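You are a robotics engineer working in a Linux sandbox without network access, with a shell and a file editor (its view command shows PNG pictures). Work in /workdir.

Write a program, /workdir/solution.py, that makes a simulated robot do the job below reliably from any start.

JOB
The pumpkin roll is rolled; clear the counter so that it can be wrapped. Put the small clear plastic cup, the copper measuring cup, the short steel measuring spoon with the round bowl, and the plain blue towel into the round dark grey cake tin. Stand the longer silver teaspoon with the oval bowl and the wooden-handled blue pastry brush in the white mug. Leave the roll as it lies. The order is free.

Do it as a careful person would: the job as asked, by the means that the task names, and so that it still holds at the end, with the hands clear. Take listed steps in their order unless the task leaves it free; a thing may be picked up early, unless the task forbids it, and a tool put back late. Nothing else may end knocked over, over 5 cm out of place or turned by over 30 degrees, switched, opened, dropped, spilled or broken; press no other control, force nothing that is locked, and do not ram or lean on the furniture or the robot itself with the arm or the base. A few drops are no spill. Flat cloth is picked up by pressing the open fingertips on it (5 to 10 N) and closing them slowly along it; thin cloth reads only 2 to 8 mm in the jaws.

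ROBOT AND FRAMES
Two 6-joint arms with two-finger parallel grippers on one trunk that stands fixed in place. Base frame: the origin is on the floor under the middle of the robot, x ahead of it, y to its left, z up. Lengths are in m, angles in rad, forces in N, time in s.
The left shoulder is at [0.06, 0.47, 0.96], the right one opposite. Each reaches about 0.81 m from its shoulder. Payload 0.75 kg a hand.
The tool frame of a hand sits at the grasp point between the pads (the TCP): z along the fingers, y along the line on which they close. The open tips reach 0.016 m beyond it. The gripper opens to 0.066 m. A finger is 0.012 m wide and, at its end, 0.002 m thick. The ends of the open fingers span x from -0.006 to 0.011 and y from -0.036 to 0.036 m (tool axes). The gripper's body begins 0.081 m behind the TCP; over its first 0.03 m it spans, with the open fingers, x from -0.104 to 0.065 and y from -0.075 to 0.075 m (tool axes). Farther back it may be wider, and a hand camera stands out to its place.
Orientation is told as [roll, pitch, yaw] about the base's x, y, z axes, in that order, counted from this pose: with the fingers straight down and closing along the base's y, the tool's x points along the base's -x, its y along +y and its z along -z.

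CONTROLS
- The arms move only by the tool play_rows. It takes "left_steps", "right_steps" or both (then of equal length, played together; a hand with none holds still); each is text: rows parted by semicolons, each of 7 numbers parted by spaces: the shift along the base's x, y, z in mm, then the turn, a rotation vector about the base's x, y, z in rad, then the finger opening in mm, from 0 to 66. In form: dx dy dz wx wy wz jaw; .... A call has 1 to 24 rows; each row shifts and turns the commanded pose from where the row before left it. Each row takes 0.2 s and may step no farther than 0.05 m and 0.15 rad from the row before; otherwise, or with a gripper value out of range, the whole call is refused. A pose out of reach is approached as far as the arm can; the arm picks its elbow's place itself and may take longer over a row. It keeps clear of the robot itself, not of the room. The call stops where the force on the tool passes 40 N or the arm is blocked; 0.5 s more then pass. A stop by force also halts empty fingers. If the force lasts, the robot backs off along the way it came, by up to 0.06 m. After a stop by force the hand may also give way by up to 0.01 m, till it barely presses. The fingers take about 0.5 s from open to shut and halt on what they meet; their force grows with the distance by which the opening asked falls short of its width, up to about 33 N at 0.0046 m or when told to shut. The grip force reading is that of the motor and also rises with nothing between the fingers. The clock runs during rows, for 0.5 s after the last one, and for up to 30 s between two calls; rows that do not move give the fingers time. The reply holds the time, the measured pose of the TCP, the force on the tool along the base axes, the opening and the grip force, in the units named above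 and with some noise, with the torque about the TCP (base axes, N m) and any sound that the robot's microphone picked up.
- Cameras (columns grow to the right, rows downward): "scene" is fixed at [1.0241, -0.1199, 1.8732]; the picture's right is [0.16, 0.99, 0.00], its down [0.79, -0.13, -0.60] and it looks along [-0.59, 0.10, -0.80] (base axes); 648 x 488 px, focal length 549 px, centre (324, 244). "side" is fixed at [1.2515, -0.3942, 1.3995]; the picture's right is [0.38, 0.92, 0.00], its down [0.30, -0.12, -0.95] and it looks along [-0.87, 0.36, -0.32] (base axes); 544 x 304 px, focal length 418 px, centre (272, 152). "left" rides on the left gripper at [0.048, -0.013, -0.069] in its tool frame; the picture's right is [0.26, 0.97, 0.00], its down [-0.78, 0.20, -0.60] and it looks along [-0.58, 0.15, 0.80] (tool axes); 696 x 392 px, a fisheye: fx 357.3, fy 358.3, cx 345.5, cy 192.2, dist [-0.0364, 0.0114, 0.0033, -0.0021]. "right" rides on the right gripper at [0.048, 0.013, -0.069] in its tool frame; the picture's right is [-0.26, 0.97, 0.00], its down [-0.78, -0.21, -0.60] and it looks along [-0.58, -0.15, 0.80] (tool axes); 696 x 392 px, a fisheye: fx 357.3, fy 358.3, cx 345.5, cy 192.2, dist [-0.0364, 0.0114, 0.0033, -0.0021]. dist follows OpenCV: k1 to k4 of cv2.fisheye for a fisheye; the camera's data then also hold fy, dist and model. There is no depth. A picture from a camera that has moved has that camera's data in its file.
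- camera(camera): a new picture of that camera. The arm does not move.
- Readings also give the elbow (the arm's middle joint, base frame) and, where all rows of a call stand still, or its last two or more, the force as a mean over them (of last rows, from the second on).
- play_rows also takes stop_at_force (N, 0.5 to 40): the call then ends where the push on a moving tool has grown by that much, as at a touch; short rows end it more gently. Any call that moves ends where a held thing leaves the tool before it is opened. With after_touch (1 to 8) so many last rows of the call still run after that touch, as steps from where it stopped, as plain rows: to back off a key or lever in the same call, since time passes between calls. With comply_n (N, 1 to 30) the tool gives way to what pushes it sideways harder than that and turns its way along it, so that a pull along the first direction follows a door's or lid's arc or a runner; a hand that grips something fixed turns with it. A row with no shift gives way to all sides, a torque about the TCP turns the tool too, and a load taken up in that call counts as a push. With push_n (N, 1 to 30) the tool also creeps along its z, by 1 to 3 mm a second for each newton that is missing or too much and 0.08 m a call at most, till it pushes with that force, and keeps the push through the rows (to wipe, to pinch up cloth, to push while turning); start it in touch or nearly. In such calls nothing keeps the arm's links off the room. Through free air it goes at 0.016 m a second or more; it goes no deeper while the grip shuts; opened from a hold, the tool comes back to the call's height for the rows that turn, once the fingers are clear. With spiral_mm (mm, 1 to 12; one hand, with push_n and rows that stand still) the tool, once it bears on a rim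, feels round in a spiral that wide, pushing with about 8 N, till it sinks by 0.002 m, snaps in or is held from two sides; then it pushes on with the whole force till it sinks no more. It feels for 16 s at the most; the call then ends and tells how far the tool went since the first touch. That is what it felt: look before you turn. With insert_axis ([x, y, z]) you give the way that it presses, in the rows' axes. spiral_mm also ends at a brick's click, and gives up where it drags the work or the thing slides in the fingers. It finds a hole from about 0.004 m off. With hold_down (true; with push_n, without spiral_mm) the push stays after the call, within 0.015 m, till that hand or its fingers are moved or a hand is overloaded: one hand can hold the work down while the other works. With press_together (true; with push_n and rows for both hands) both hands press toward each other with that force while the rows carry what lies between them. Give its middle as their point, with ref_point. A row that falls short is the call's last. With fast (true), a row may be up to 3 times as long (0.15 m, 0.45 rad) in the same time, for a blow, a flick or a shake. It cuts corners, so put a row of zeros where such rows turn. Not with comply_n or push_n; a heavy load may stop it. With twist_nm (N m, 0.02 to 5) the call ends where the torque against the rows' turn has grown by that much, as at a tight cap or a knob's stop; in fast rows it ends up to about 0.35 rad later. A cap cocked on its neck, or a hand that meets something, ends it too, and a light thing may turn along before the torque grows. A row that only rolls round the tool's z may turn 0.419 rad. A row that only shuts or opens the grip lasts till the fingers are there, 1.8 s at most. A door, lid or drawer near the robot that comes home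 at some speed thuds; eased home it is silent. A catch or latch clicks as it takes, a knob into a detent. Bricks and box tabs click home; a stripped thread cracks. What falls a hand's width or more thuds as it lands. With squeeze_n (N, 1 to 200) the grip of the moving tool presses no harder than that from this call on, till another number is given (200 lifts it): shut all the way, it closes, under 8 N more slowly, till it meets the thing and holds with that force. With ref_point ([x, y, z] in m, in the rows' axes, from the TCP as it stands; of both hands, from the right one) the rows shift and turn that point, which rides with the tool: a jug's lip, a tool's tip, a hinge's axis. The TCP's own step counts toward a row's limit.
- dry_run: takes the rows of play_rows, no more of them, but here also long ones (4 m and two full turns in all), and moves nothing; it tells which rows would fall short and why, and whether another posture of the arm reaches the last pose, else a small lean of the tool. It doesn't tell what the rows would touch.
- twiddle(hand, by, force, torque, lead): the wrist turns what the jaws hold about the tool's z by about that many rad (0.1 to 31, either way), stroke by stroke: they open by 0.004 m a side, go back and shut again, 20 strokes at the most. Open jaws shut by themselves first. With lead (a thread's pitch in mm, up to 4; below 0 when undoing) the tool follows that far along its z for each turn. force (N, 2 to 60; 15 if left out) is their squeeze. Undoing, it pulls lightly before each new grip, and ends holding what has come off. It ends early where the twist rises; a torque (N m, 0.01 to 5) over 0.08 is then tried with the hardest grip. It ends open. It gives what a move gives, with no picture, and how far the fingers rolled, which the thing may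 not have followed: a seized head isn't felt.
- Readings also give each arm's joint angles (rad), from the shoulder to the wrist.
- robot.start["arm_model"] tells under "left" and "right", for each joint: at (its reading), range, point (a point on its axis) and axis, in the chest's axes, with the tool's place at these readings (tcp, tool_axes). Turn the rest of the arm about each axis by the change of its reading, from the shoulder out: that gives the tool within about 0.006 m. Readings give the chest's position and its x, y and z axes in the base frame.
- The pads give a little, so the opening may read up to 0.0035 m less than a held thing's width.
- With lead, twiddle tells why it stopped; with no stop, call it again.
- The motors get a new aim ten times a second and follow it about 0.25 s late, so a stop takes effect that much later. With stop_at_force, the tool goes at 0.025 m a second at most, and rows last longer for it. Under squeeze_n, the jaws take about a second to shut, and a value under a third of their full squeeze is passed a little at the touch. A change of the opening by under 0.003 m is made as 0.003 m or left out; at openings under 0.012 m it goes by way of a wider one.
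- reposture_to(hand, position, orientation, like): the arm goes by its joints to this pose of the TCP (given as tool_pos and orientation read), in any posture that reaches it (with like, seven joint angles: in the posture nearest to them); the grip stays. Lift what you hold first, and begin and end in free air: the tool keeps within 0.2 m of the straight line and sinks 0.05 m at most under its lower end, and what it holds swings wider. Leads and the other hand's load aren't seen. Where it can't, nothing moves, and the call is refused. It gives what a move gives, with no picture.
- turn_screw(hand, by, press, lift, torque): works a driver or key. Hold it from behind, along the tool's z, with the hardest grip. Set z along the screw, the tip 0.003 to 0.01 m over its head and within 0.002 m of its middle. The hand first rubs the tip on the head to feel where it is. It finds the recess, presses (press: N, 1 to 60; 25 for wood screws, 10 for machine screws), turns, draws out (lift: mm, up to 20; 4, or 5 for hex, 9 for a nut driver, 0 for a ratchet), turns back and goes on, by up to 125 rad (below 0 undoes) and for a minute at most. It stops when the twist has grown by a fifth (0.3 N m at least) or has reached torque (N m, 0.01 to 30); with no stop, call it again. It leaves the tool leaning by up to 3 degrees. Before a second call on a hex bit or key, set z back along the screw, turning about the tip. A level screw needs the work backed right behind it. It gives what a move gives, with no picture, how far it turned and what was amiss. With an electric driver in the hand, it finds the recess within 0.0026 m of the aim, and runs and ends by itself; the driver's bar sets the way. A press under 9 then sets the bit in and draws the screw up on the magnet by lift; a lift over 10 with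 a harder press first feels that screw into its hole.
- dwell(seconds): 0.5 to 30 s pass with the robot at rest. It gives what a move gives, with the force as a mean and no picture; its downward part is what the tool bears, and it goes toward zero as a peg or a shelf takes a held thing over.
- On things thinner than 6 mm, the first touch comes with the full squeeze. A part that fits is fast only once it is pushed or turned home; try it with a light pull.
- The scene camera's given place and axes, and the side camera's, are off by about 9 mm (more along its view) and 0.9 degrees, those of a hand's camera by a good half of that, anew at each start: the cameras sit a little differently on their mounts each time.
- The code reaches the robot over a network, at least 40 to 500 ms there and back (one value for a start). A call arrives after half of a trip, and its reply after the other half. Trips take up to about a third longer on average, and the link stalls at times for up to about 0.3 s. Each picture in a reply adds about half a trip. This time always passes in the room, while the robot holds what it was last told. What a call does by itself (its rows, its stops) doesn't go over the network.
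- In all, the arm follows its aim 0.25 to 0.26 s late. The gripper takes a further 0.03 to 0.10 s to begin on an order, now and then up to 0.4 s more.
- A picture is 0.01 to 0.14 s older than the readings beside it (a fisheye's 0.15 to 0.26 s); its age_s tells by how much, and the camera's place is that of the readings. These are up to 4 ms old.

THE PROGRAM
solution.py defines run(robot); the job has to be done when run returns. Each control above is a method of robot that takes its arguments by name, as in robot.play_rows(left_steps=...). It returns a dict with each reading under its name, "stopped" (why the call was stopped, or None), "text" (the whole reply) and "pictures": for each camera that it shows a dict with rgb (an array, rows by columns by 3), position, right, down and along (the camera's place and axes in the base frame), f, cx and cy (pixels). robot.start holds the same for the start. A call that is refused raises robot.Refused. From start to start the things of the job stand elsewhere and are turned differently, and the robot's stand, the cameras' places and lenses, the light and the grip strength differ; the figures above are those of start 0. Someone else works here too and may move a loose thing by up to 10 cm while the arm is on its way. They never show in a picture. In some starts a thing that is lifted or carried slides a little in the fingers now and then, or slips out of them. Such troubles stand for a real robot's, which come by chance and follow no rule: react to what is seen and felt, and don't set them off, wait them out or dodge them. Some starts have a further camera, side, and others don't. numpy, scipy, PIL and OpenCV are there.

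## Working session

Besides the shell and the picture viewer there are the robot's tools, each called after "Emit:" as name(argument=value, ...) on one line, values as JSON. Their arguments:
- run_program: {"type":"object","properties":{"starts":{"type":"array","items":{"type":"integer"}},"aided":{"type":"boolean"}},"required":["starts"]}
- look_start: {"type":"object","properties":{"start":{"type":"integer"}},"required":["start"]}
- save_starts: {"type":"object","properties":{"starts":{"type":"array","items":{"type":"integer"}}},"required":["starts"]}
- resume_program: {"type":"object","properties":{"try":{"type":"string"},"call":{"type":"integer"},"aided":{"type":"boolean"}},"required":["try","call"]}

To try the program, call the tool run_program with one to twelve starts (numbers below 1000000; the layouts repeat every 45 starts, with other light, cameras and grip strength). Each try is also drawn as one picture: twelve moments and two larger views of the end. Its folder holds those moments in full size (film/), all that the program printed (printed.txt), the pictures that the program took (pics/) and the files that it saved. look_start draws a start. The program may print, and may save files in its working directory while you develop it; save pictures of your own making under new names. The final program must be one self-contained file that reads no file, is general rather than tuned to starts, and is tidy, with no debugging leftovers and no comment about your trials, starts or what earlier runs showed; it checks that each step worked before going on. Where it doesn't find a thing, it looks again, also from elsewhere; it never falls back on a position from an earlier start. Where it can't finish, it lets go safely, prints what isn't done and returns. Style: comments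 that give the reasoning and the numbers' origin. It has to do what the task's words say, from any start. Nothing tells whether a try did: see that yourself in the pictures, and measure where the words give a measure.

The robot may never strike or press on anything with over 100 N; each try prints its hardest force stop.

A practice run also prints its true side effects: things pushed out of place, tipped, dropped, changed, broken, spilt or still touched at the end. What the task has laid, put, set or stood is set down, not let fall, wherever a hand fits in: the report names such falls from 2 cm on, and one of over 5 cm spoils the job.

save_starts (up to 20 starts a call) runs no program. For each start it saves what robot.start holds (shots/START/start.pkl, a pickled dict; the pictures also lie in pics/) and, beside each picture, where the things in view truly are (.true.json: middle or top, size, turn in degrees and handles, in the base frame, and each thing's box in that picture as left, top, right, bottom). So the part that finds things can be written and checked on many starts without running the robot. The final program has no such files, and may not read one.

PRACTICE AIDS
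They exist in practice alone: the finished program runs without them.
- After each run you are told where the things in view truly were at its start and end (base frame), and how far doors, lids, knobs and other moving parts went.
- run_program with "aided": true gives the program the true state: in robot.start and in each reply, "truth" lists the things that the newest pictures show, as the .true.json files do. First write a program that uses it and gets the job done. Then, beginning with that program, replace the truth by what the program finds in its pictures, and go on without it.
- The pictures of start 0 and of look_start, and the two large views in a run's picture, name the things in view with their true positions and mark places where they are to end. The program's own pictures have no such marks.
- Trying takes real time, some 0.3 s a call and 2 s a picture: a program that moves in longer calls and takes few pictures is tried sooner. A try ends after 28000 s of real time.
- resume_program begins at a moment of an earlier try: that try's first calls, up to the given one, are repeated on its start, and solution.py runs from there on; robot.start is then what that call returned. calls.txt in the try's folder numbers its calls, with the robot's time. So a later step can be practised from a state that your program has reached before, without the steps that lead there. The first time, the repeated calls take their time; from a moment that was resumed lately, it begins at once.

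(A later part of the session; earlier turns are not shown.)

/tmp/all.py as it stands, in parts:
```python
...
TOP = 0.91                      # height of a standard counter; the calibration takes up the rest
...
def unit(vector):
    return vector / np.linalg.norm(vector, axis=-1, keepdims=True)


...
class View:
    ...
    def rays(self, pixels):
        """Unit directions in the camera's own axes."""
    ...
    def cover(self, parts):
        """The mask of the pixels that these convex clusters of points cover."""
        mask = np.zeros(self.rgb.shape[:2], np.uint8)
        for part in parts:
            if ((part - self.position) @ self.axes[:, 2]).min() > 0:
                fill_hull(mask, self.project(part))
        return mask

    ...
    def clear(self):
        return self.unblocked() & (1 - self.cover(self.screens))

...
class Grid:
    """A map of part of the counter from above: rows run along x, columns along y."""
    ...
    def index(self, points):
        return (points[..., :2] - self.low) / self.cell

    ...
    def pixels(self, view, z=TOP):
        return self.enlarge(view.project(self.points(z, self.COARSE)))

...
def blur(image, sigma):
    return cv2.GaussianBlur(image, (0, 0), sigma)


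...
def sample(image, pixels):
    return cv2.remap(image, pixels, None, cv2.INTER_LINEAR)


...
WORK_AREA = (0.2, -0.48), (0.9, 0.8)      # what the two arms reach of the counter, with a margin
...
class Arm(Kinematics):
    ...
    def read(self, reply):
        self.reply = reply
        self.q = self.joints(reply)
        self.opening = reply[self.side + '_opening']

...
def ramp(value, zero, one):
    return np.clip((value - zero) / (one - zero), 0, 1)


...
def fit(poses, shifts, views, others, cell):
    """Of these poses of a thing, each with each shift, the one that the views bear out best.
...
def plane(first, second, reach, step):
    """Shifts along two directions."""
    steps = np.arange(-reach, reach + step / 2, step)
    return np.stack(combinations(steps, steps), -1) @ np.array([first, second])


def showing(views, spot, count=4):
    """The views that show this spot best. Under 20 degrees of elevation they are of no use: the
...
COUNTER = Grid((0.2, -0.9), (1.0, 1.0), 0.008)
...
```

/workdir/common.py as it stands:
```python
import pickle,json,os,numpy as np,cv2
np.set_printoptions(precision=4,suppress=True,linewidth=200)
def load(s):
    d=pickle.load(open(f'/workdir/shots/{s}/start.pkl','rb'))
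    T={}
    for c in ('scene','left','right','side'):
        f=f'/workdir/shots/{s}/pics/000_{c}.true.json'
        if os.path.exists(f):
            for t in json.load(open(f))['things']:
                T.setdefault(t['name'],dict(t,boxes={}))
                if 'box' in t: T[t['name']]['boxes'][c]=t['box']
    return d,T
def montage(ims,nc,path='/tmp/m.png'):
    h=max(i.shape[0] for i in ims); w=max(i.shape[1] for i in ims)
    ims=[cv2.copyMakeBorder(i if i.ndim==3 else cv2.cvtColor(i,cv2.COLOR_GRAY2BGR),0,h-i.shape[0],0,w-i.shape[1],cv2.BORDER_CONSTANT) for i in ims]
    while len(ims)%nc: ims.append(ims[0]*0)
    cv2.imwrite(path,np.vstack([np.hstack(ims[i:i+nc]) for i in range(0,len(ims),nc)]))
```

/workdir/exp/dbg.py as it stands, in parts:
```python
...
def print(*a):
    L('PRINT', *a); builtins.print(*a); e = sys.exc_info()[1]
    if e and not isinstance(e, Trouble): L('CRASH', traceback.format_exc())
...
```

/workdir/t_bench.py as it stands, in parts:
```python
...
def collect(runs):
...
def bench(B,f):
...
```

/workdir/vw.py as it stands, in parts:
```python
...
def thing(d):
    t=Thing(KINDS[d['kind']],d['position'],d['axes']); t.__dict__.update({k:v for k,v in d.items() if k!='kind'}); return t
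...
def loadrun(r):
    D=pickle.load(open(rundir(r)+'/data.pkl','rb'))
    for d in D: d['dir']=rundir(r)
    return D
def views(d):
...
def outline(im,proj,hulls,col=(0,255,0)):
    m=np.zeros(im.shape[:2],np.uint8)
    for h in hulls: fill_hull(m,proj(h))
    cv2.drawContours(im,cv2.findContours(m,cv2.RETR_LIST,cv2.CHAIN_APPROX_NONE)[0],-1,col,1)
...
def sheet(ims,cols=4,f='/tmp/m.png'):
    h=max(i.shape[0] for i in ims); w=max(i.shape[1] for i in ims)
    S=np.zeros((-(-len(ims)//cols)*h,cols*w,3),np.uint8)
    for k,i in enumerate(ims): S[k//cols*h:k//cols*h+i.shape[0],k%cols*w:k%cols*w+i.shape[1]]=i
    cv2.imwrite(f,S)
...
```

```bash
cd /workdir && cat vw.py t_bench.py exp/dbg.py lg.sh t_plan.py
```

```text
from dev import *
KINDS={k.name:k for k in (TIN,MUG,BRUSH,COPPER_CUP,TEASPOON,MEASURING_SPOON,CLEAR_CUP)}
def thing(d):
    t=Thing(KINDS[d['kind']],d['position'],d['axes']); t.__dict__.update({k:v for k,v in d.items() if k!='kind'}); return t
def rundir(r): return glob.glob('/workdir/runs/%s*'%r)[0]
def loadrun(r):
    D=pickle.load(open(rundir(r)+'/data.pkl','rb'))
    for d in D: d['dir']=rundir(r)
    return D
def views(d):
    out=[]
    for v in d['views']:
        v=dict(v)
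        if 'rgb' not in v:
            v['rgb']=cv2.imread(sorted((f for f in glob.glob(d['dir']+'/pics/*.png') if '/000_' not in f),key=lambda f:int(f.split('/')[-1].split('_')[0]))[v['n']-1])[...,::-1].copy()
            v['clear']=np.unpackbits(v['clear']).reshape(v['rgb'].shape[:2])
        out.append(undump(v))
    return out
def held(d):
    for a in d['arms'].values():
        if a['held']: return thing(a['held']).carried(*a['pose'])
def outline(im,proj,hulls,col=(0,255,0)):
    m=np.zeros(im.shape[:2],np.uint8)
    for h in hulls: fill_hull(m,proj(h))
    cv2.drawContours(im,cv2.findContours(m,cv2.RETR_LIST,cv2.CHAIN_APPROX_NONE)[0],-1,col,1)
def tile(v,c,half,things=(),size=300,label=''):
    im,proj=crop(v,c,half,-v.axes[:,1],size)
    for t,col in zip(things,[(0,255,0),(0,0,255),(255,0,0),(255,255,0)]*3):
        if t is not None: outline(im,proj,t.hulls,col)
    cv2.putText(im,label,(3,12),0,.4,(0,255,255),1); return im
def sheet(ims,cols=4,f='/tmp/m.png'):
    h=max(i.shape[0] for i in ims); w=max(i.shape[1] for i in ims)
    S=np.zeros((-(-len(ims)//cols)*h,cols*w,3),np.uint8)
    for k,i in enumerate(ims): S[k//cols*h:k//cols*h+i.shape[0],k%cols*w:k%cols*w+i.shape[1]]=i
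    cv2.imwrite(f,S)
if __name__=='__main__':
    # vw.py RUN name half n1 n2 ...
    D=loadrun(sys.argv[1]); name=sys.argv[2]; half=float(sys.argv[3]); ims=[]
    for d in D:
        if str(d['n']) in sys.argv[4:]:
            h=held(d); ts=[thing(t) for k,t in d['things'].items() if k.startswith(name)]
            t=ts[0] if ts else h
            for v in views(d): ims.append(tile(v,t.cloud.mean(0),half,[] if os.environ.get('NO') else [t],label='%s %d %s'%(d['tag'],d['n'],v.side)))
    sheet(ims)
from vw import *
TN={'clear cup':'small clear cup','copper cup':'copper measuring cup','measuring spoon':'steel measuring spoon'}
def collect(runs):
    out=[]
    for r in runs:
        D=loadrun(r); S=[d for d in D if d['tag']=='survey'][0]; first=S['truth']
        # best-scoring fit of each thing while it still lay at its first place
        def still(d,k):
            n=TN.get(k,k); return n in first and n in d['truth'] and np.linalg.norm(np.array(first[n]['centre'])-d['truth'][n]['centre'])<.002 and k not in d['stowed']
        best={}
        for d in D:
            for k,t in d['things'].items():
                if still(d,k) and apart(thing(t).cloud.mean(0),np.array(first[TN.get(k,k)]['centre']))<.03 and t.get('score',0)>best.get(k,{}).get('score',.3): best[k]=t
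        done=set()
        for d in D:
            if d['tag'] not in('survey','look','check'): continue
            here=[k for k in best if still(d,k) and k in d['things'] and apart(thing(d['things'][k]).middle,thing(best[k]).middle)<.01]
            for raw,v in zip(d['views'],views(d)):
                if raw['n'] in done or (not v.side and len(done)>20): continue
                done.add(raw['n']); out.append((r,d['n'],v,[thing(best[k]) for k in here],[thing(t) for k,t in d['things'].items() if k not in here]))
    return out
def bench(B,f):
    res={}; bare=[]
    for r,n,v,T,O in B:
        v.__dict__['colours']=f(v)
        for t in T:
            if showing([v],t.middle):
                a=fit([t],plane(*np.eye(3)[:2],.002,.001),[v],[o for o in T+O if o is not t],.001)
                if a.seen>(.5 if v.side else .2): res.setdefault(t.kind.name+('' if v.side else ' S'),[]).append((a.score,r,n))
        del v.__dict__['colours']
    for k,a in sorted(res.items()):
        s=np.array([x[0] for x in a]); print('%-18s n=%3d'%(k,len(s)),np.round(np.percentile(s,[0,3,10,25,50]),2),' '.join('%s:%d'%(x[1][4:],x[2]) for x in sorted(a)[:3]))
if __name__=='__main__':
    B=collect(['017_start2','017_start6','017_start7','017_start9','018_start10','018_start15','018_start19','018_start29']); print(len(B))
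    bench(B,colours)


# ================= development logging (not part of the final program)
import pickle, time, sys, traceback, builtins
np.set_printoptions(precision=1, suppress=True, linewidth=220)
_out = open('out.txt', 'w'); _S = dict(t=0, n=0, truth={}, pics=0, job=None); _D = []
_NAMES = {'clear cup': 'small clear cup', 'copper cup': 'copper measuring cup', 'measuring spoon': 'steel measuring spoon'}
def L(*a): builtins.print('[%3d %4.0fs]' % (_S['n'], _S['t']), *a, file=_out, flush=True)
def print(*a):
    L('PRINT', *a); builtins.print(*a); e = sys.exc_info()[1]
    if e and not isinstance(e, Trouble): L('CRASH', traceback.format_exc())
class _Abort(BaseException): pass
class _Robot:
    def __init__(s, r): s.r = r; s.start = r.start; s.Refused = r.Refused; s.note(r.start)
    def note(s, r):
        _S['t'] = r.get('time', _S['t'])
        for t in r.get('truth', []): _S['truth'][t['name']] = dict(t, n=_S['n'])
        if r.get('stopped'): L('STOPPED', r['stopped'], r['text'][:300].replace('\n', ' '))
        for k in r:
            if 'sound' in k or 'hear' in k: L('SOUND', r[k])
    def __getattr__(s, k):
        def f(**a):
            if _S['pics'] > 170: raise _Abort()
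            r = getattr(s.r, k)(**a); _S['n'] += 1; _S['pics'] += k == 'camera'; s.note(r); return r
        return f
def _d(v): return dict(focal=v.focal, centre=v.centre, dist=v.dist, position=v.position, axes=v.axes, side=v.arm and v.arm.side, clear=np.packbits(v.clear), n=v.n, before=getattr(v, 'before', None))
def _t(t): return None if t is None else dict({k: x for k, x in vars(t).items() if k != 'kind'}, kind=t.kind.name)
def _dump(tag, views, **k):
    j = _S['job']; _D.append(dict(tag=tag, n=_S['n'], views=[_d(v) for v in views], things={k.name: _t(t) for k, t in j.things.items()}, stowed=[k.name for k in j.stowed], truth=dict(_S['truth']),
        arms={a.side: dict(pose=a.pose(a.q), opening=a.opening, held=_t(a.held), hulls=a.hulls()) for a in j.arms}, **k))
def _s(t):
    if t is None: return 'None'
    o = '%s %s' % (t.kind.name, t.middle * 1000)
    if hasattr(t, 'yaw'): o += ' yaw %d rest %d' % (np.degrees(t.yaw), t.rest)
    if hasattr(t, 'score'): o += ' sc %.2f seen %.2f' % (t.score, t.seen)
    return o
def _truth(kind):
    t = _S['truth'].get(_NAMES.get(kind.name, kind.name))
    return '' if not t else 'TRUE@%d %s %s' % (t['n'], np.array(t['centre']) * 1000, {k: x for k, x in t.items() if k in ('yaw', 'top_z', 'tilt', 'tilt_deg')})
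def _wrap(owner, name, after=None, before=None):
    f = getattr(owner, name) if owner else globals()[name]
    def g(*a, **k):
        if before: before(*a, **k)
        t0 = time.process_time(); r = f(*a, **k); _S['dt'] = time.process_time() - t0
        if after: after(r, *a, **k)
        return r
    if owner: setattr(owner, name, g)
    else: globals()[name] = g
def _g(g): return 'tilt %d cost %.1f open %d' % (np.degrees(np.arccos(-g.axes[2, 2])), g.cost, g.opening * 1000)
_wrap(View, '__init__', lambda r, v, *a: setattr(v, 'n', _S['pics']))
_wrap(None, 'calibrate', lambda r, arms, v: L('calibrate', r, len(v), '%.0fs' % _S['dt']))
_wrap(None, 'search', lambda r, kind, v, *a, **k: L('  search', len(v), '|'.join(_s(t) for t in r[:1]), ['%.2f' % t.score for t in r[1:3]], _truth(kind), '%.0fs' % _S['dt']))
_wrap(Kitchen, 'survey', lambda r, s: _dump('survey', s.surveyed, slab=s.slab, errors=[a.errors for a in s.arms]))
_wrap(Kitchen, 'look', lambda r, *a, **k: _dump('look', r))
_wrap(Kitchen, 'locate', None, lambda s, kind: L('locate', kind.name))
_wrap(Job, 'stow', None, lambda s, kind: (_S.update(depth=0), L('=== stow', kind.name)))
def _chk(s, views):
    L('  check', len(views), ' '.join('%s:%s' % (k.name[:5], 'x' if t is None else '%.2f/%.2f/%.0f' % (t.score, t.seen, 1000 * np.linalg.norm(t.middle - s.things[k].middle))) for k in s.things if k not in s.stowed and k not in s.lost for t in [refit(s.things[k], views, s.others(k))]))
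    if len(views) < 3: _dump('check', views)
_wrap(Kitchen, 'check', None, _chk)
_wrap(None, 'relay_plan', lambda r, *a: L('relay %.1f' % r[0], r[1] and (r[1].side, _g(r[2]), _s(r[3])), '%.0fs' % _S['dt']), lambda *a: _S.update(depth=1))
_wrap(None, 'direct_plan', lambda r, arms, th, *a: _S.get('depth') or L('direct %.1f' % r[0], r[1] and (r[1].side, _g(r[2]), 'x %.3f' % ((r[2].point - th.position) @ th.axes[:, 0]), 'drop', _g(r[3])), '%.0fs' % _S['dt']))
_wrap(Job, 'plan_drop', lambda r, s, arm, *a: L('  drop', _g(r), r.tcp * 1000, 'lean %d end %d' % (np.degrees(np.arccos(abs((r.axes @ arm.held.axes)[2, 0]))), lower_end(arm.held))))
_wrap(Job, 'reach', lambda r, s, arm, way: (L('  reach miss', r * 1000, 'turn', np.degrees(rotvec(arm.pose(arm.q)[1] @ way.axes.T)), 'F', np.array(arm.reply[arm.side + '_force'])), _S.get('snap') and not arm.held and _dump('reach', [s.picture(arm)])))
_wrap(Arm, 'set_jaw', lambda r, arm, o, **k: o == 0 and L('  shut opening %.1f grip %.1f' % (arm.opening * 1000, arm.reply[arm.side + '_grasp_force'])))
_wrap(Job, 'take', lambda r, s, arm, *a: (L('  lifted opening %.1f' % (arm.opening * 1000)), _S.get('snap') and _dump('lifted', [s.picture(arm, False)])))
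_wrap(Job, 'open_hand', None, lambda s, arm, *o: L('  let go at opening %.1f' % (arm.opening * 1000)))
_wrap(Job, 'audit', None, lambda s: L('=== audit'))
_wrap(None, 'towel_lies', lambda r, *a: L('  towel lies', r))
def _rh(r, held, tcp, axes, views):
    h = r.seen_from(tcp, axes); L('  in hand', _s(r), 'shift', (h.position - held.position) * 1000, 'turn', np.degrees(rotvec(h.axes @ held.axes.T)), _truth(r.kind), '%.0fs' % _S['dt']); _dump('held', views, fit=_t(r))
_wrap(None, 'fit_held', _rh)
_wrap(None, 'fit_standing', lambda r, kind, end, mug, views: (L('  standing', _s(r), 'az %d foot %d' % (np.degrees(r.azimuth), r.foot * 1000), r.cloud.mean(0) * 1000, _truth(kind), '%.0fs' % _S['dt']), _dump('standing', views, fit=_t(r))))
_wrap(None, 'changes', lambda r, a, b, mug: setattr(r, 'before', a.n))
_wrap(None, 'towel_shares', lambda r, *a: L('  towel cm2', np.array(r) * 1e4, _S['truth'].get('plain tea towel', {}).get('centre')))
_wrap(Job, 'easiest', lambda r, s, arms, o, what: L('  ', what, r[0].side, _g(r[1]), r[1].tcp * 1000))
_wrap(Job, 'stow_towel', None, lambda s: L('=== towel'))
_wrap(Kitchen, '__init__', lambda r, s, *a: _S.update(job=s))
_run = run
def run(robot):
    try: _run(_Robot(robot))
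    except _Abort: print('too many pictures')
    L('done cpu %.0f' % time.process_time())
    pickle.dump(_D, open('data.pkl', 'wb'))
#!/bin/sh
# lg.sh RUN [pattern to drop]
grep -v "${2:-search 15\|locate \| check }" /workdir/runs/$1*/out.txt | sed "s/{'yaw': /y/; s/, 'tilt': / t/; s/}//; s/  */ /g; s/stopped in row/row/; s/; the commanded pose is now the measured one//" | cut -c1-${3:-200}
from t_col import *
from common import load
class FakeArm(Kinematics):
    def __init__(s,side): super().__init__(side); s.palm=np.vstack(palm_parts(side)); s.opening=OPEN
class FakeCounter:
    def __init__(s,T):
        d=np.array(T['cake tin']['centre'])-(.505,.3,0); p=COUNTER.points()-d
        x,y=p[...,0],p[...,1]
        s.bare=(x>np.interp(y,[-.15,0.0],[.52,.345])+.016)&(x<.76)&(y>-.26)&(y<.2)
        s.cloud=np.vstack([box((.53,.59),(-.34,-.28),(.91,.96),.01),box((.725,.775),(-.275,-.225),(.91,.99),.01),box((.815,.885),(-.285,-.215),(.91,1.11),.01),box((.4,.66),(.63,.73),(.91,.99),.01)])+d*(1,1,0)
def tl(g): return np.degrees(np.arccos(-g.axes[2,2]))
def describe(g,th): return 't%d b%.2f'%(tl(g),g.q[:,2].min()-CRANK)
ORD={'c':'small clear cup','k':'copper measuring cup','s':'steel measuring spoon','t':'teaspoon','b':'pastry brush'}
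if __name__=='__main__':
  arms=[FakeArm('left'),FakeArm('right')]
  for s in map(int,sys.argv[2:]):
    d,T=load(s); W={n:truth_thing(n,T[n]) for n in NAMES}; C=FakeCounter(T); extra=[]; o='%2d'%s; t0=time.time()
    if sys.argv[1][0] in 'tb': o+=' mug %.2f %.2f'%tuple(W['mug'].middle[:2]); [W.pop(ORD[k]) for k in 'cks']
    for key in sys.argv[1]:
        n=ORD[key]; th=W.pop(n); home=W['mug' if key in 'tb' else 'cake tin']
        room=Room([*W.values(),Field(C.cloud,.008)],extra)
        cost,arm,g,w=direct_plan(arms,th,home,room); o+=' | %s %.1f '%(key,cost)
        if arm: o+=arm.side[0]+' '+describe(g,th)
        if cost>float(os.environ.get("TH",8)):
            c2,a2,g2,target=relay_plan(arms,th,home,room,C.bare); o+=' REL %.1f'%c2
            if a2 and c2+1<cost:
                o+=' %s %s>'%(a2.side[0],describe(g2,th)); th=target; cost,arm,g,w=direct_plan(arms,th,home,room)
                if arm: o+=arm.side[0]+' '+describe(g,th)
        if arm:
            held=th.seen_from(g.tcp,g.axes); put=held.carried(w.tcp,w.axes)
            if home.kind is MUG:
                e=lower_end(held); u=put.axes[:,0]*e
                extra.append(Thing.leaning(th.kind,e,home,np.arctan2(u[1],u[0]),-.03,0))
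            else: extra.append(put)
        else: W[n]=th
    print(o,'%.0fs'%(time.time()-t0),flush=True)
```

```bash
cd /workdir && cat dev.py && cat > t_ref.py <<'EOF'
from t_bench import *
import time
def make(pct=.6,sig=12,refine=1,tolw=.07,toll=.3,sig2=4):
  def colours2(view):
    rgb = blur(view.rgb.astype(np.float32), 0.7) + 4
    both = np.dstack([np.log(rgb[..., 0] / rgb[..., 2]), np.log(rgb.mean(-1))])
    seen = sample(both * view.clear[..., None], Grid(*WORK_AREA, 0.004).pixels(view)).reshape(-1, 2)
    beige = np.vstack([seen[np.abs(seen[:, 0] - 0.65) < 0.45], (0.43, 5.0)])
    counter = np.median(beige[beige[:, 1] > np.percentile(beige[:, 1], 90) - 0.4], 0)
    small = cv2.resize(both - counter.astype(np.float32), None, fx=.25, fy=.25)
    # start: local percentile of warmth among plausible pixels
    ok=((small[...,0]>-.4)&(small[...,0]<.16)&(small[...,1]>-.35)).astype(np.float32)
    bins=np.arange(-.4,.161,.02)
    tot=blur(ok,sig)+.03
    cdf=np.array([(blur(ok*(small[...,0]<b),sig)+.03*(b>0))/tot for b in bins])
    local=np.zeros_like(small); local[...,0]=blur(np.float32(bins[0]-.01+.02*(cdf<pct).sum(0)),2)
    for _ in range(refine):
        alike = (np.abs(small - local) < (tolw, toll)).all(-1).astype(np.float32)
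        local = (blur(small * alike[..., None], sig2)+.03*local) / (blur(alike, sig2)[..., None] + 0.03)
    warmth, light = cv2.split(both - counter.astype(np.float32) - cv2.resize(local, rgb.shape[1::-1]))
    blue = ramp(warmth, -0.42, -0.6)
    pale = ramp(warmth, -0.04, -0.2) * (1 - blue)
    not_red = ramp(rgb[..., 1] ** 2 / rgb[..., 0] / rgb[..., 2], 0.6, 0.8)
    return {'light': light, 'blue': blue, 'pale': pale,'warmth':warmth,'raw':both[...,0]-counter[0],
            'grey': pale * ramp(light, -0.45, -0.2),
            'white': pale * ramp(light, -0.9, -0.5),
            'steel': pale * ramp(blur(light, 2), -0.85, -0.55),
            'dark': ramp(warmth, 0, -0.12) * (1 - blue) * ramp(light, 0, -0.35),
            'wood': ramp(warmth, 0.07, 0.22) * ramp(light, -0.6, -0.35),
            'copper': ramp(warmth, 0.15, 0.42) * ramp(light, -1.1, -0.75) * not_red,
            'floor': ramp(light, -0.3, -0.6) * not_red,
            'bare': ramp(np.abs(warmth), 0.16, 0.08) * ramp(blur(light, 2), -0.8, -0.5)}
  return colours2
RUNS=['017_start2','017_start6','017_start7','017_start9','018_start10','018_start15','018_start19','018_start29']
if __name__=='__main__':
    B=collect(RUNS); print(len(B))
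    for kw in eval(sys.argv[1]):
        print(kw); bench(B,make(**kw))
EOF
time python t_ref.py "[dict(pct=.6,sig=12,refine=1),dict(pct=.6,sig=12,refine=0),dict(pct=.7,sig=16,refine=1)]"
```

```text
import sys,pickle,time,glob,json,os
_src=''.join(open(f).read() for f in sorted(glob.glob('/workdir/src/[a-z]_*.py')))
open('/tmp/all.py','w').write(_src)
exec(compile(_src,'/tmp/all.py','exec'))
from common import montage
np.set_printoptions(precision=3,suppress=True,linewidth=200)
deg=np.radians
class _A: pass
def undump(d):
    v=View.__new__(View); v.__dict__.update(d); v.arm=None; v.screens=()
    if d.get('side'):
        v.arm=_A(); v.arm.side=d['side']
    return v
def crop(v,c,half,up,size=260):
    """virtual pinhole looking at c"""
    z=unit(c-v.position); x=unit(np.cross(z,up)); y=np.cross(z,x)
    g=np.linspace(-half,half,size); P=c+g[None,:,None]*x+g[:,None,None]*y
    im=cv2.remap(v.rgb[...,::-1],v.project(P).astype(np.float32),None,cv2.INTER_CUBIC).copy()
    dist=np.linalg.norm(c-v.position)
    def proj(Q):
        d=Q-v.position; return (np.stack([d@x,d@y],-1)*(dist/(d@z))[...,None]/half+1)*(size-1)/2
    return im,proj
469
{'pct': 0.6, 'sig': 12, 'refine': 1}
cake tin           n= 21 [0.29 0.31 0.32 0.35 0.39] start19:443 start19:98 start29:51
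cake tin S         n= 22 [0.26 0.28 0.31 0.33 0.37] start29:67 start29:51 start9:64
clear cup          n= 96 [0.05 0.05 0.11 0.27 0.43] start6:63 start19:64 start29:51
clear cup S        n= 22 [0.23 0.24 0.26 0.28 0.33] start19:50 start7:57 start7:49
copper cup         n=109 [0.24 0.27 0.32 0.42 0.5 ] start19:50 start9:50 start29:51
copper cup S       n= 26 [0.27 0.27 0.28 0.35 0.37] start9:50 start9:64 start9:58
measuring spoon    n= 95 [0.08 0.19 0.31 0.42 0.48] start10:57 start10:75 start19:64
measuring spoon S  n= 20 [0.3  0.32 0.34 0.36 0.38] start29:58 start19:50 start2:56
mug                n= 41 [0.13 0.2  0.28 0.35 0.38] start2:49 start2:49 start7:130
mug S              n= 27 [0.33 0.33 0.33 0.34 0.37] start15:57 start2:63 start2:56
pastry brush       n=113 [0.08 0.25 0.29 0.33 0.38] start2:157 start9:58 start10:50
pastry brush S     n= 22 [0.23 0.24 0.29 0.32 0.36] start19:57 start19:64 start19:50
teaspoon           n= 96 [0.14 0.18 0.25 0.33 0.41] start29:51 start2:49 start2:157
teaspoon S         n= 18 [0.23 0.23 0.23 0.24 0.27] start29:67 start29:51 start7:64
{'pct': 0.6, 'sig': 12, 'refine': 0}
cake tin           n= 21 [0.27 0.3  0.34 0.35 0.39] start19:443 start29:51 start15:50
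cake tin S         n= 22 [0.25 0.27 0.29 0.32 0.35] start29:67 start29:51 start2:63
clear cup          n= 96 [0.04 0.07 0.11 0.26 0.43] start19:64 start6:63 start10:75
clear cup S        n= 22 [0.23 0.23 0.24 0.3  0.37] start7:57 start19:50 start7:49
copper cup         n=109 [0.23 0.27 0.32 0.43 0.5 ] start9:50 start19:50 start29:51
copper cup S       n= 26 [0.27 0.27 0.28 0.35 0.36] start9:64 start9:58 start9:50
measuring spoon    n= 95 [0.08 0.17 0.28 0.37 0.47] start10:57 start10:75 start19:64
measuring spoon S  n= 20 [0.3  0.3  0.33 0.35 0.37] start19:50 start29:58 start2:56
mug                n= 41 [0.14 0.18 0.3  0.35 0.38] start2:49 start29:51 start2:49
mug S              n= 27 [0.31 0.32 0.32 0.34 0.37] start15:57 start15:66 start2:63
pastry brush       n=113 [0.07 0.24 0.27 0.32 0.37] start2:157 start2:79 start9:50
pastry brush S     n= 22 [0.21 0.22 0.28 0.32 0.36] start19:57 start19:64 start19:50
teaspoon           n= 96 [0.14 0.15 0.26 0.32 0.41] start19:98 start2:157 start29:51
teaspoon S         n= 18 [0.22 0.22 0.22 0.23 0.28] start7:64 start29:67 start19:50
{'pct': 0.7, 'sig': 16, 'refine': 1}
cake tin           n= 21 [0.28 0.3  0.34 0.36 0.4 ] start19:443 start29:51 start29:51
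cake tin S         n= 22 [0.26 0.28 0.31 0.32 0.37] start29:67 start29:51 start2:63
clear cup          n= 96 [0.04 0.08 0.17 0.29 0.44] start19:64 start6:63 start10:75
clear cup S        n= 22 [0.23 0.24 0.26 0.29 0.35] start19:50 start7:57 start7:49
copper cup         n=109 [0.21 0.26 0.31 0.42 0.5 ] start9:50 start19:50 start29:51
copper cup S       n= 26 [0.25 0.26 0.27 0.35 0.37] start9:64 start9:58 start9:50
measuring spoon    n= 95 [0.08 0.26 0.33 0.42 0.49] start10:57 start10:75 start19:64
measuring spoon S  n= 20 [0.3  0.32 0.34 0.37 0.38] start29:58 start19:50 start2:56
mug                n= 41 [0.23 0.24 0.32 0.36 0.42] start2:49 start7:130 start29:51
mug S              n= 27 [0.33 0.33 0.33 0.34 0.37] start15:57 start2:63 start2:56
pastry brush       n=113 [0.18 0.25 0.29 0.32 0.38] start2:157 start10:50 start2:79
pastry brush S     n= 22 [0.23 0.24 0.29 0.32 0.36] start19:57 start19:64 start19:50
teaspoon           n= 96 [0.15 0.19 0.26 0.33 0.42] start29:51 start2:49 start19:98
teaspoon S         n= 18 [0.23 0.23 0.24 0.24 0.27] start29:67 start7:64 start29:51
real	2m12.369s
user	2m11.466s
sys	0m1.555s
```

```bash
cd /workdir && cat > t_ref2.py <<'EOF'
from t_ref import *
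f=make(pct=.7,sig=16,refine=1)
ims=[]
for r,n,name in [('018_start19',64,'clear cup'),('017_start6',63,'clear cup'),('018_start10',75,'clear cup'),('018_start10',57,'measuring spoon')]:
    D=loadrun(r)
    for d in D:
        if d['n']==n and d['tag'] in('look','check'):
            t=thing(d['things'][name])
            for v in views(d):
                if not v.side: continue
                c=f(v); im=v.rgb[...,::-1].copy(); im[v.clear==0]//=2
                w=cv2.applyColorMap(np.uint8(np.clip(128+c['raw']*300,0,255)),cv2.COLORMAP_JET); w2=cv2.applyColorMap(np.uint8(np.clip(128+c['warmth']*300,0,255)),cv2.COLORMAP_JET)
                for i in (im,): outline(i,v.project,t.hulls)
                v.__dict__['colours']=c
                if showing([v],t.middle):
                  a=fit([t],plane(*np.eye(3)[:2],.002,.001),[v],[],.001)
                  if a.score<.15: ims+=[cv2.resize(i,None,fx=.7,fy=.7) for i in (im,w,w2)]
            break
sheet(ims,3)
EOF
python t_ref2.py
```

```text
(no output)
```

View /tmp/m.png

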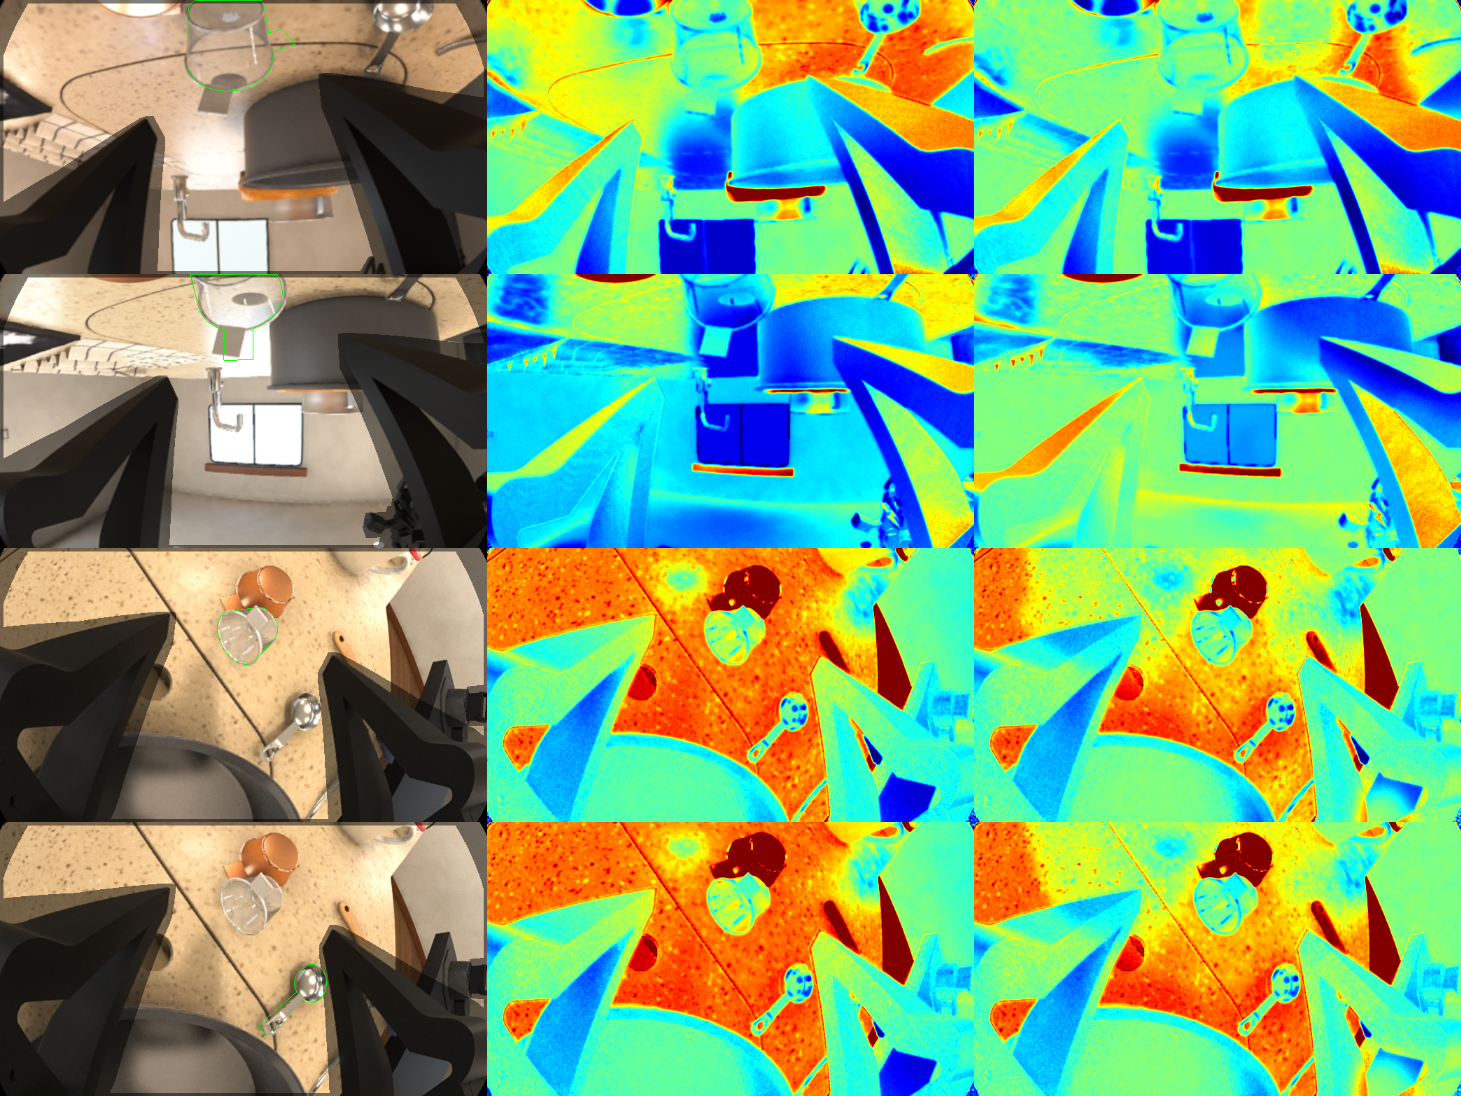

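```bash
cd /workdir && cat > t_ref3.py <<'EOF'
from t_ref import *
def base(view):
    rgb = blur(view.rgb.astype(np.float32), 0.7) + 4
    return np.dstack([np.log(rgb[..., 0] / rgb[..., 2]), np.log(rgb.mean(-1))])
def old(view,both):
    seen = sample(both * view.clear[..., None], Grid(*WORK_AREA, 0.004).pixels(view)).reshape(-1, 2)
    beige = np.vstack([seen[np.abs(seen[:, 0] - 0.65) < 0.45], (0.43, 5.0)])
    return np.median(beige[beige[:, 1] > np.percentile(beige[:, 1], 90) - 0.4], 0)
def true(view,both,T,slab):
    m=view.clear&(1-cv2.dilate(view.cover(h for t in T for h in t.hulls),np.ones((9,9))))
    px=np.argwhere(m[::4,::4])*4; r=view.rays(px[:,::-1])@view.axes.T; ok=r[:,2]<-.5
    p=view.position+r*(TOP-view.position[2])/np.minimum(r[:,2:],-.01)
    i=np.clip(np.round(COUNTER.index(p)).astype(int),0,np.array(slab.shape)-1); ok&=slab[i[:,0],i[:,1]]&(p[:,1]<.4)
    return np.median(both[px[ok,0],px[ok,1]],0) if ok.sum()>100 else np.array([np.nan]*2)
def new(view,both,pct=65):
    small=both[::4,::4]; px=np.dstack(np.indices(small.shape[:2])[::-1])*4
    r=view.rays(px)@view.axes.T
    seen=small[(view.clear[::4,::4]>0)&(r[...,2]<-.4)]
    beige = np.vstack([seen[np.abs(seen[:, 0] - 0.65) < 0.45], (0.43, 5.0)])
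    return np.percentile(beige[beige[:, 1] > np.percentile(beige[:, 1], 90) - 0.4], pct, 0)
if __name__=='__main__':
  for r in RUNS:
    D=loadrun(r); S=[d for d in D if d['tag']=='survey'][0]; done=set(); out={}
    for d in D:
        if d['tag'] not in('survey','look','check'): continue
        for raw,v in zip(d['views'],views(d)):
            if raw['n'] in done: continue
            done.add(raw['n']); b=base(v); out.setdefault(v.side,[]).append(np.r_[old(v,b),true(v,b,[thing(t) for t in d['things'].values()],S['slab']),new(v,b)])
    for k,a in out.items():
        a=np.array(a); P=lambda x:np.round(np.nanpercentile(x,[0,10,50,90,100]),2)
        print(r[4:],k,len(a),'true',P(a[:,2]),'L',P(a[:,3])[[0,2,4]],'old-true',P(a[:,0]-a[:,2]),'new',P(a[:,4]-a[:,2]))
EOF
python t_ref3.py
```

```text
start2 None 32 true [0.53 0.53 0.53 0.53 0.53] L [5.07 5.09 5.1 ] old-true [-0.  0.  0.  0.  0.] new [0.01 0.01 0.01 0.01 0.01]
start2 left 36 true [0.39 0.49 0.51 0.51 0.52] L [4.87 5.04 5.19] old-true [-0.21 -0.08 -0.02 -0.    0.02] new [-0.02  0.    0.01  0.01  0.06]
start2 right 14 true [0.47 0.48 0.5  0.51 0.51] L [4.89 5.1  5.22] old-true [-0.07 -0.03 -0.01  0.01  0.01] new [0.   0.   0.01 0.01 0.02]
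start6 None 37 true [0.4  0.4  0.4  0.41 0.41] L [5.28 5.31 5.32] old-true [0.   0.   0.01 0.01 0.01] new [0.01 0.01 0.01 0.02 0.02]
start6 left 26 true [0.29 0.33 0.37 0.4  0.41] L [4.94 5.24 5.41] old-true [-0.07 -0.06 -0.01  0.    0.02] new [0.01 0.01 0.01 0.03 0.06]
start6 right 27 true [0.4  0.4  0.41 0.43 0.43] L [5.   5.23 5.32] old-true [-0.03 -0.02 -0.01  0.01  0.01] new [-0.    0.    0.01  0.02  0.02]
start7 None 28 true [0.5  0.5  0.5  0.51 0.51] L [5.17 5.18 5.19] old-true [-0.02 -0.02 -0.01 -0.01 -0.01] new [-0. -0. -0. -0. -0.]
start7 left 32 true [0.43 0.48 0.5  0.52 0.52] L [5.   5.14 5.28] old-true [-0.14 -0.09 -0.02  0.    0.01] new [-0.02  0.    0.01  0.01  0.02]
start7 right 11 true [0.47 0.47 0.48 0.49 0.5 ] L [5.17 5.26 5.32] old-true [-0.07 -0.03 -0.01  0.    0.01] new [0.   0.01 0.01 0.02 0.02]
start9 None 29 true [0.3  0.35 0.36 0.39 0.4 ] L [5.14 5.18 5.19] old-true [-0.08 -0.05 -0.04 -0.02  0.  ] new [0.03 0.04 0.06 0.07 0.12]
start9 left 30 true [0.32 0.37 0.44 0.47 0.49] L [4.99 5.16 5.36] old-true [-0.13 -0.08 -0.01  0.02  0.06] new [-0.01  0.01  0.01  0.04  0.07]
start9 right 15 true [0.41 0.44 0.46 0.5  0.5 ] L [4.86 5.07 5.16] old-true [-0.08 -0.05 -0.01  0.    0.01] new [0.   0.01 0.01 0.02 0.02]
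start10 None 31 true [0.51 0.51 0.52 0.52 0.52] L [5.23 5.26 5.27] old-true [-0. -0.  0.  0.  0.] new [0.01 0.01 0.01 0.01 0.01]
start10 left 37 true [0.35 0.46 0.49 0.5  0.51] L [5.07 5.28 5.42] old-true [-0.23 -0.06 -0.01 -0.    0.01] new [-0.01 -0.    0.01  0.02  0.05]
start10 right 10 true [0.34 0.35 0.42 0.45 0.48] L [5.19 5.36 5.43] old-true [-0.1  -0.04 -0.02  0.    0.  ] new [-0.    0.01  0.02  0.07  0.09]
start15 None 47 true [0.36 0.36 0.37 0.37 0.37] L [5.28 5.3  5.31] old-true [0.   0.   0.01 0.01 0.01] new [0.   0.   0.   0.01 0.01]
start15 left 23 true [0.39 0.4  0.42 0.44 0.45] L [5.05 5.22 5.33] old-true [-0.09 -0.06 -0.02  0.    0.01] new [-0.01  0.    0.01  0.02  0.02]
start15 right 63 true [0.26 0.33 0.35 0.36 0.37] L [5.13 5.32 5.46] old-true [-0.07 -0.02 -0.    0.01  0.03] new [0.01 0.01 0.01 0.03 0.06]
start19 None 47 true [0.39 0.4  0.4  0.4  0.4 ] L [5.05 5.08 5.09] old-true [-0.02 -0.02 -0.01 -0.01 -0.01] new [0.01 0.01 0.01 0.01 0.01]
start19 left 32 true [0.25 0.32 0.35 0.4  0.41] L [4.89 5.08 5.19] old-true [-0.08 -0.03  0.    0.03  0.07] new [0.   0.01 0.02 0.04 0.09]
start19 right 37 true [0.44 0.48 0.49 0.51 0.53] L [4.9  5.12 5.21] old-true [-0.17 -0.12 -0.04 -0.    0.  ] new [-0.01  0.01  0.01  0.02  0.03]
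start29 None 32 true [0.46 0.46 0.47 0.47 0.47] L [5.14 5.16 5.18] old-true [-0.    0.    0.01  0.01  0.01] new [0.   0.01 0.01 0.01 0.01]
start29 left 31 true [0.28 0.36 0.45 0.48 0.5 ] L [5.1  5.2  5.38] old-true [-0.1  -0.05 -0.01  0.02  0.13] new [-0.01  0.01  0.02  0.04  0.07]
start29 right 18 true [0.39 0.4  0.42 0.44 0.45] L [5.05 5.21 5.34] old-true [-0.11 -0.05 -0.02  0.01  0.02] new [0.   0.   0.02 0.02 0.03]
```

```bash
cd /workdir && python - <<'EOF'
import re
s=open('t_ref.py').read()
s=s.replace("""    seen = sample(both * view.clear[..., None], Grid(*WORK_AREA, 0.004).pixels(view)).reshape(-1, 2)
""","""    small = cv2.resize(both, None, fx=.25, fy=.25)
    steep = view.rays(4 * np.dstack(np.indices(small.shape[:2])[::-1])) @ view.axes[2] < -0.4
    seen = small[steep & (view.clear[::4, ::4] > 0)]
""").replace("counter = np.median(beige[beige[:, 1] > np.percentile(beige[:, 1], 90) - 0.4], 0)","counter = np.percentile(beige[beige[:, 1] > np.percentile(beige[:, 1], 90) - 0.4], gp, 0)").replace("def make(pct","def make(gp=60,pct")
s=s.replace("    for _ in range(refine):","    if not pct: local*=0\n    for _ in range(refine):").replace("+.03*local)","+.03*local*(pct>0))")
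open('t_ref.py','w').write(s)
s=open('t_bench.py').read()
s=s.replace("append((a.score,r,n))","append((a.score,r,n,np.degrees(np.arcsin(unit(v.position-t.middle)[2]))))").replace("'%s:%d'%(x[1][4:],x[2]) for x in sorted(a)[:3]","'%s:%d(%.2f,e%d)'%(x[1][9:],x[2],x[0],x[3]) for x in sorted(a)[:5]").replace("for k,a in sorted(res.items()):","for k,a in sorted(res.items()):\n        if k.endswith(' S'): print(k,np.round(np.percentile([x[0] for x in a],[0,50]),2),end='; \\n'); continue")
open('t_bench.py','w').write(s)
EOF
time python t_ref.py "[dict(pct=0,refine=3),dict(pct=.7,sig=16,refine=1),dict(pct=0,refine=2,sig2=7)]"
```

```text
469
{'pct': 0, 'refine': 3}
cake tin           n= 21 [0.31 0.32 0.34 0.38 0.41] 19:443(0.31,e30) 29:51(0.33,e70) 15:50(0.34,e47) 19:50(0.35,e65) 29:51(0.37,e63)
cake tin S [0.27 0.37]; 
clear cup          n= 96 [0.04 0.12 0.21 0.3  0.45] 29:51(0.04,e34) 19:50(0.09,e39) 15:50(0.11,e35) 19:64(0.12,e40) 6:63(0.13,e26)
clear cup S [0.23 0.32]; 
copper cup         n=109 [0.18 0.25 0.31 0.42 0.5 ] 9:50(0.18,e30) 19:50(0.20,e33) 29:51(0.23,e36) 6:49(0.25,e32) 29:51(0.25,e33)
copper cup S [0.26 0.37]; 
measuring spoon    n= 95 [0.28 0.31 0.38 0.44 0.5 ] 7:49(0.28,e29) 19:64(0.29,e39) 9:50(0.31,e32) 2:49(0.31,e30) 29:51(0.31,e40)
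measuring spoon S [0.3  0.38]; 
mug                n= 41 [0.19 0.25 0.26 0.37 0.42] 7:130(0.19,e24) 2:49(0.24,e28) 2:49(0.25,e36) 10:50(0.26,e36) 29:51(0.26,e38)
mug S [0.33 0.38]; 
pastry brush       n=113 [0.24 0.26 0.29 0.33 0.38] 10:50(0.24,e45) 2:79(0.25,e33) 6:252(0.25,e33) 19:154(0.26,e29) 29:51(0.26,e29)
pastry brush S [0.23 0.36]; 
teaspoon           n= 96 [0.14 0.2  0.27 0.33 0.42] 29:51(0.14,e26) 2:49(0.15,e29) 19:50(0.19,e36) 9:64(0.21,e44) 6:164(0.22,e31)
teaspoon S [0.23 0.27]; 
{'pct': 0.7, 'sig': 16, 'refine': 1}
cake tin           n= 21 [0.29 0.3  0.34 0.36 0.41] 19:443(0.29,e30) 29:51(0.31,e70) 15:50(0.34,e47) 19:50(0.34,e65) 29:51(0.35,e46)
cake tin S [0.26 0.37]; 
clear cup          n= 96 [0.07 0.11 0.22 0.31 0.45] 6:63(0.07,e26) 29:51(0.11,e34) 19:50(0.11,e39) 15:50(0.11,e35) 19:64(0.11,e40)
clear cup S [0.23 0.35]; 
copper cup         n=109 [0.2  0.25 0.31 0.42 0.5 ] 9:50(0.20,e30) 19:50(0.23,e33) 29:51(0.24,e36) 6:49(0.25,e32) 15:204(0.26,e22)
copper cup S [0.25 0.37]; 
measuring spoon    n= 95 [0.27 0.31 0.37 0.43 0.49] 7:49(0.27,e29) 7:49(0.30,e31) 9:50(0.30,e32) 2:49(0.31,e30) 6:49(0.31,e33)
measuring spoon S [0.3  0.38]; 
mug                n= 41 [0.24 0.24 0.32 0.36 0.41] 7:130(0.24,e24) 2:49(0.24,e28) 29:51(0.25,e38) 2:49(0.27,e36) 7:130(0.32,e32)
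mug S [0.33 0.37]; 
pastry brush       n=113 [0.24 0.26 0.29 0.33 0.38] 10:50(0.24,e45) 2:79(0.25,e33) 6:252(0.25,e33) 19:154(0.26,e29) 29:51(0.26,e29)
pastry brush S [0.23 0.36]; 
teaspoon           n= 96 [0.15 0.21 0.27 0.33 0.42] 29:51(0.15,e26) 2:49(0.15,e29) 19:50(0.19,e36) 9:64(0.21,e44) 6:164(0.22,e31)
teaspoon S [0.23 0.27]; 
{'pct': 0, 'refine': 2, 'sig2': 7}
cake tin           n= 21 [0.29 0.31 0.35 0.38 0.41] 19:443(0.29,e30) 29:51(0.33,e70) 15:50(0.35,e47) 19:50(0.35,e65) 29:51(0.38,e63)
cake tin S [0.25 0.37]; 
clear cup          n= 96 [0.03 0.12 0.21 0.31 0.45] 29:51(0.03,e34) 19:50(0.07,e39) 15:50(0.11,e35) 6:63(0.12,e26) 19:64(0.13,e40)
clear cup S [0.24 0.35]; 
copper cup         n=109 [0.17 0.25 0.3  0.42 0.5 ] 9:50(0.17,e30) 19:50(0.20,e33) 29:51(0.22,e36) 29:51(0.24,e33) 6:49(0.25,e32)
copper cup S [0.25 0.37]; 
measuring spoon    n= 95 [0.26 0.3  0.36 0.44 0.5 ] 7:49(0.26,e29) 7:49(0.29,e31) 19:64(0.30,e39) 9:50(0.30,e32) 2:49(0.30,e30)
measuring spoon S [0.3  0.38]; 
mug                n= 41 [0.2  0.24 0.26 0.36 0.41] 7:130(0.20,e24) 2:49(0.24,e28) 2:49(0.24,e36) 10:50(0.25,e36) 29:51(0.26,e38)
mug S [0.32 0.37]; 
pastry brush       n=113 [0.23 0.26 0.29 0.32 0.38] 10:50(0.23,e45) 2:79(0.24,e33) 6:252(0.25,e33) 19:154(0.26,e29) 29:51(0.26,e29)
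pastry brush S [0.22 0.36]; 
teaspoon           n= 96 [0.15 0.21 0.26 0.33 0.42] 29:51(0.15,e26) 2:49(0.15,e29) 19:50(0.19,e36) 9:64(0.21,e44) 6:164(0.22,e31)
teaspoon S [0.23 0.27]; 
real	2m19.538s
user	2m16.297s
sys	0m1.797s
```

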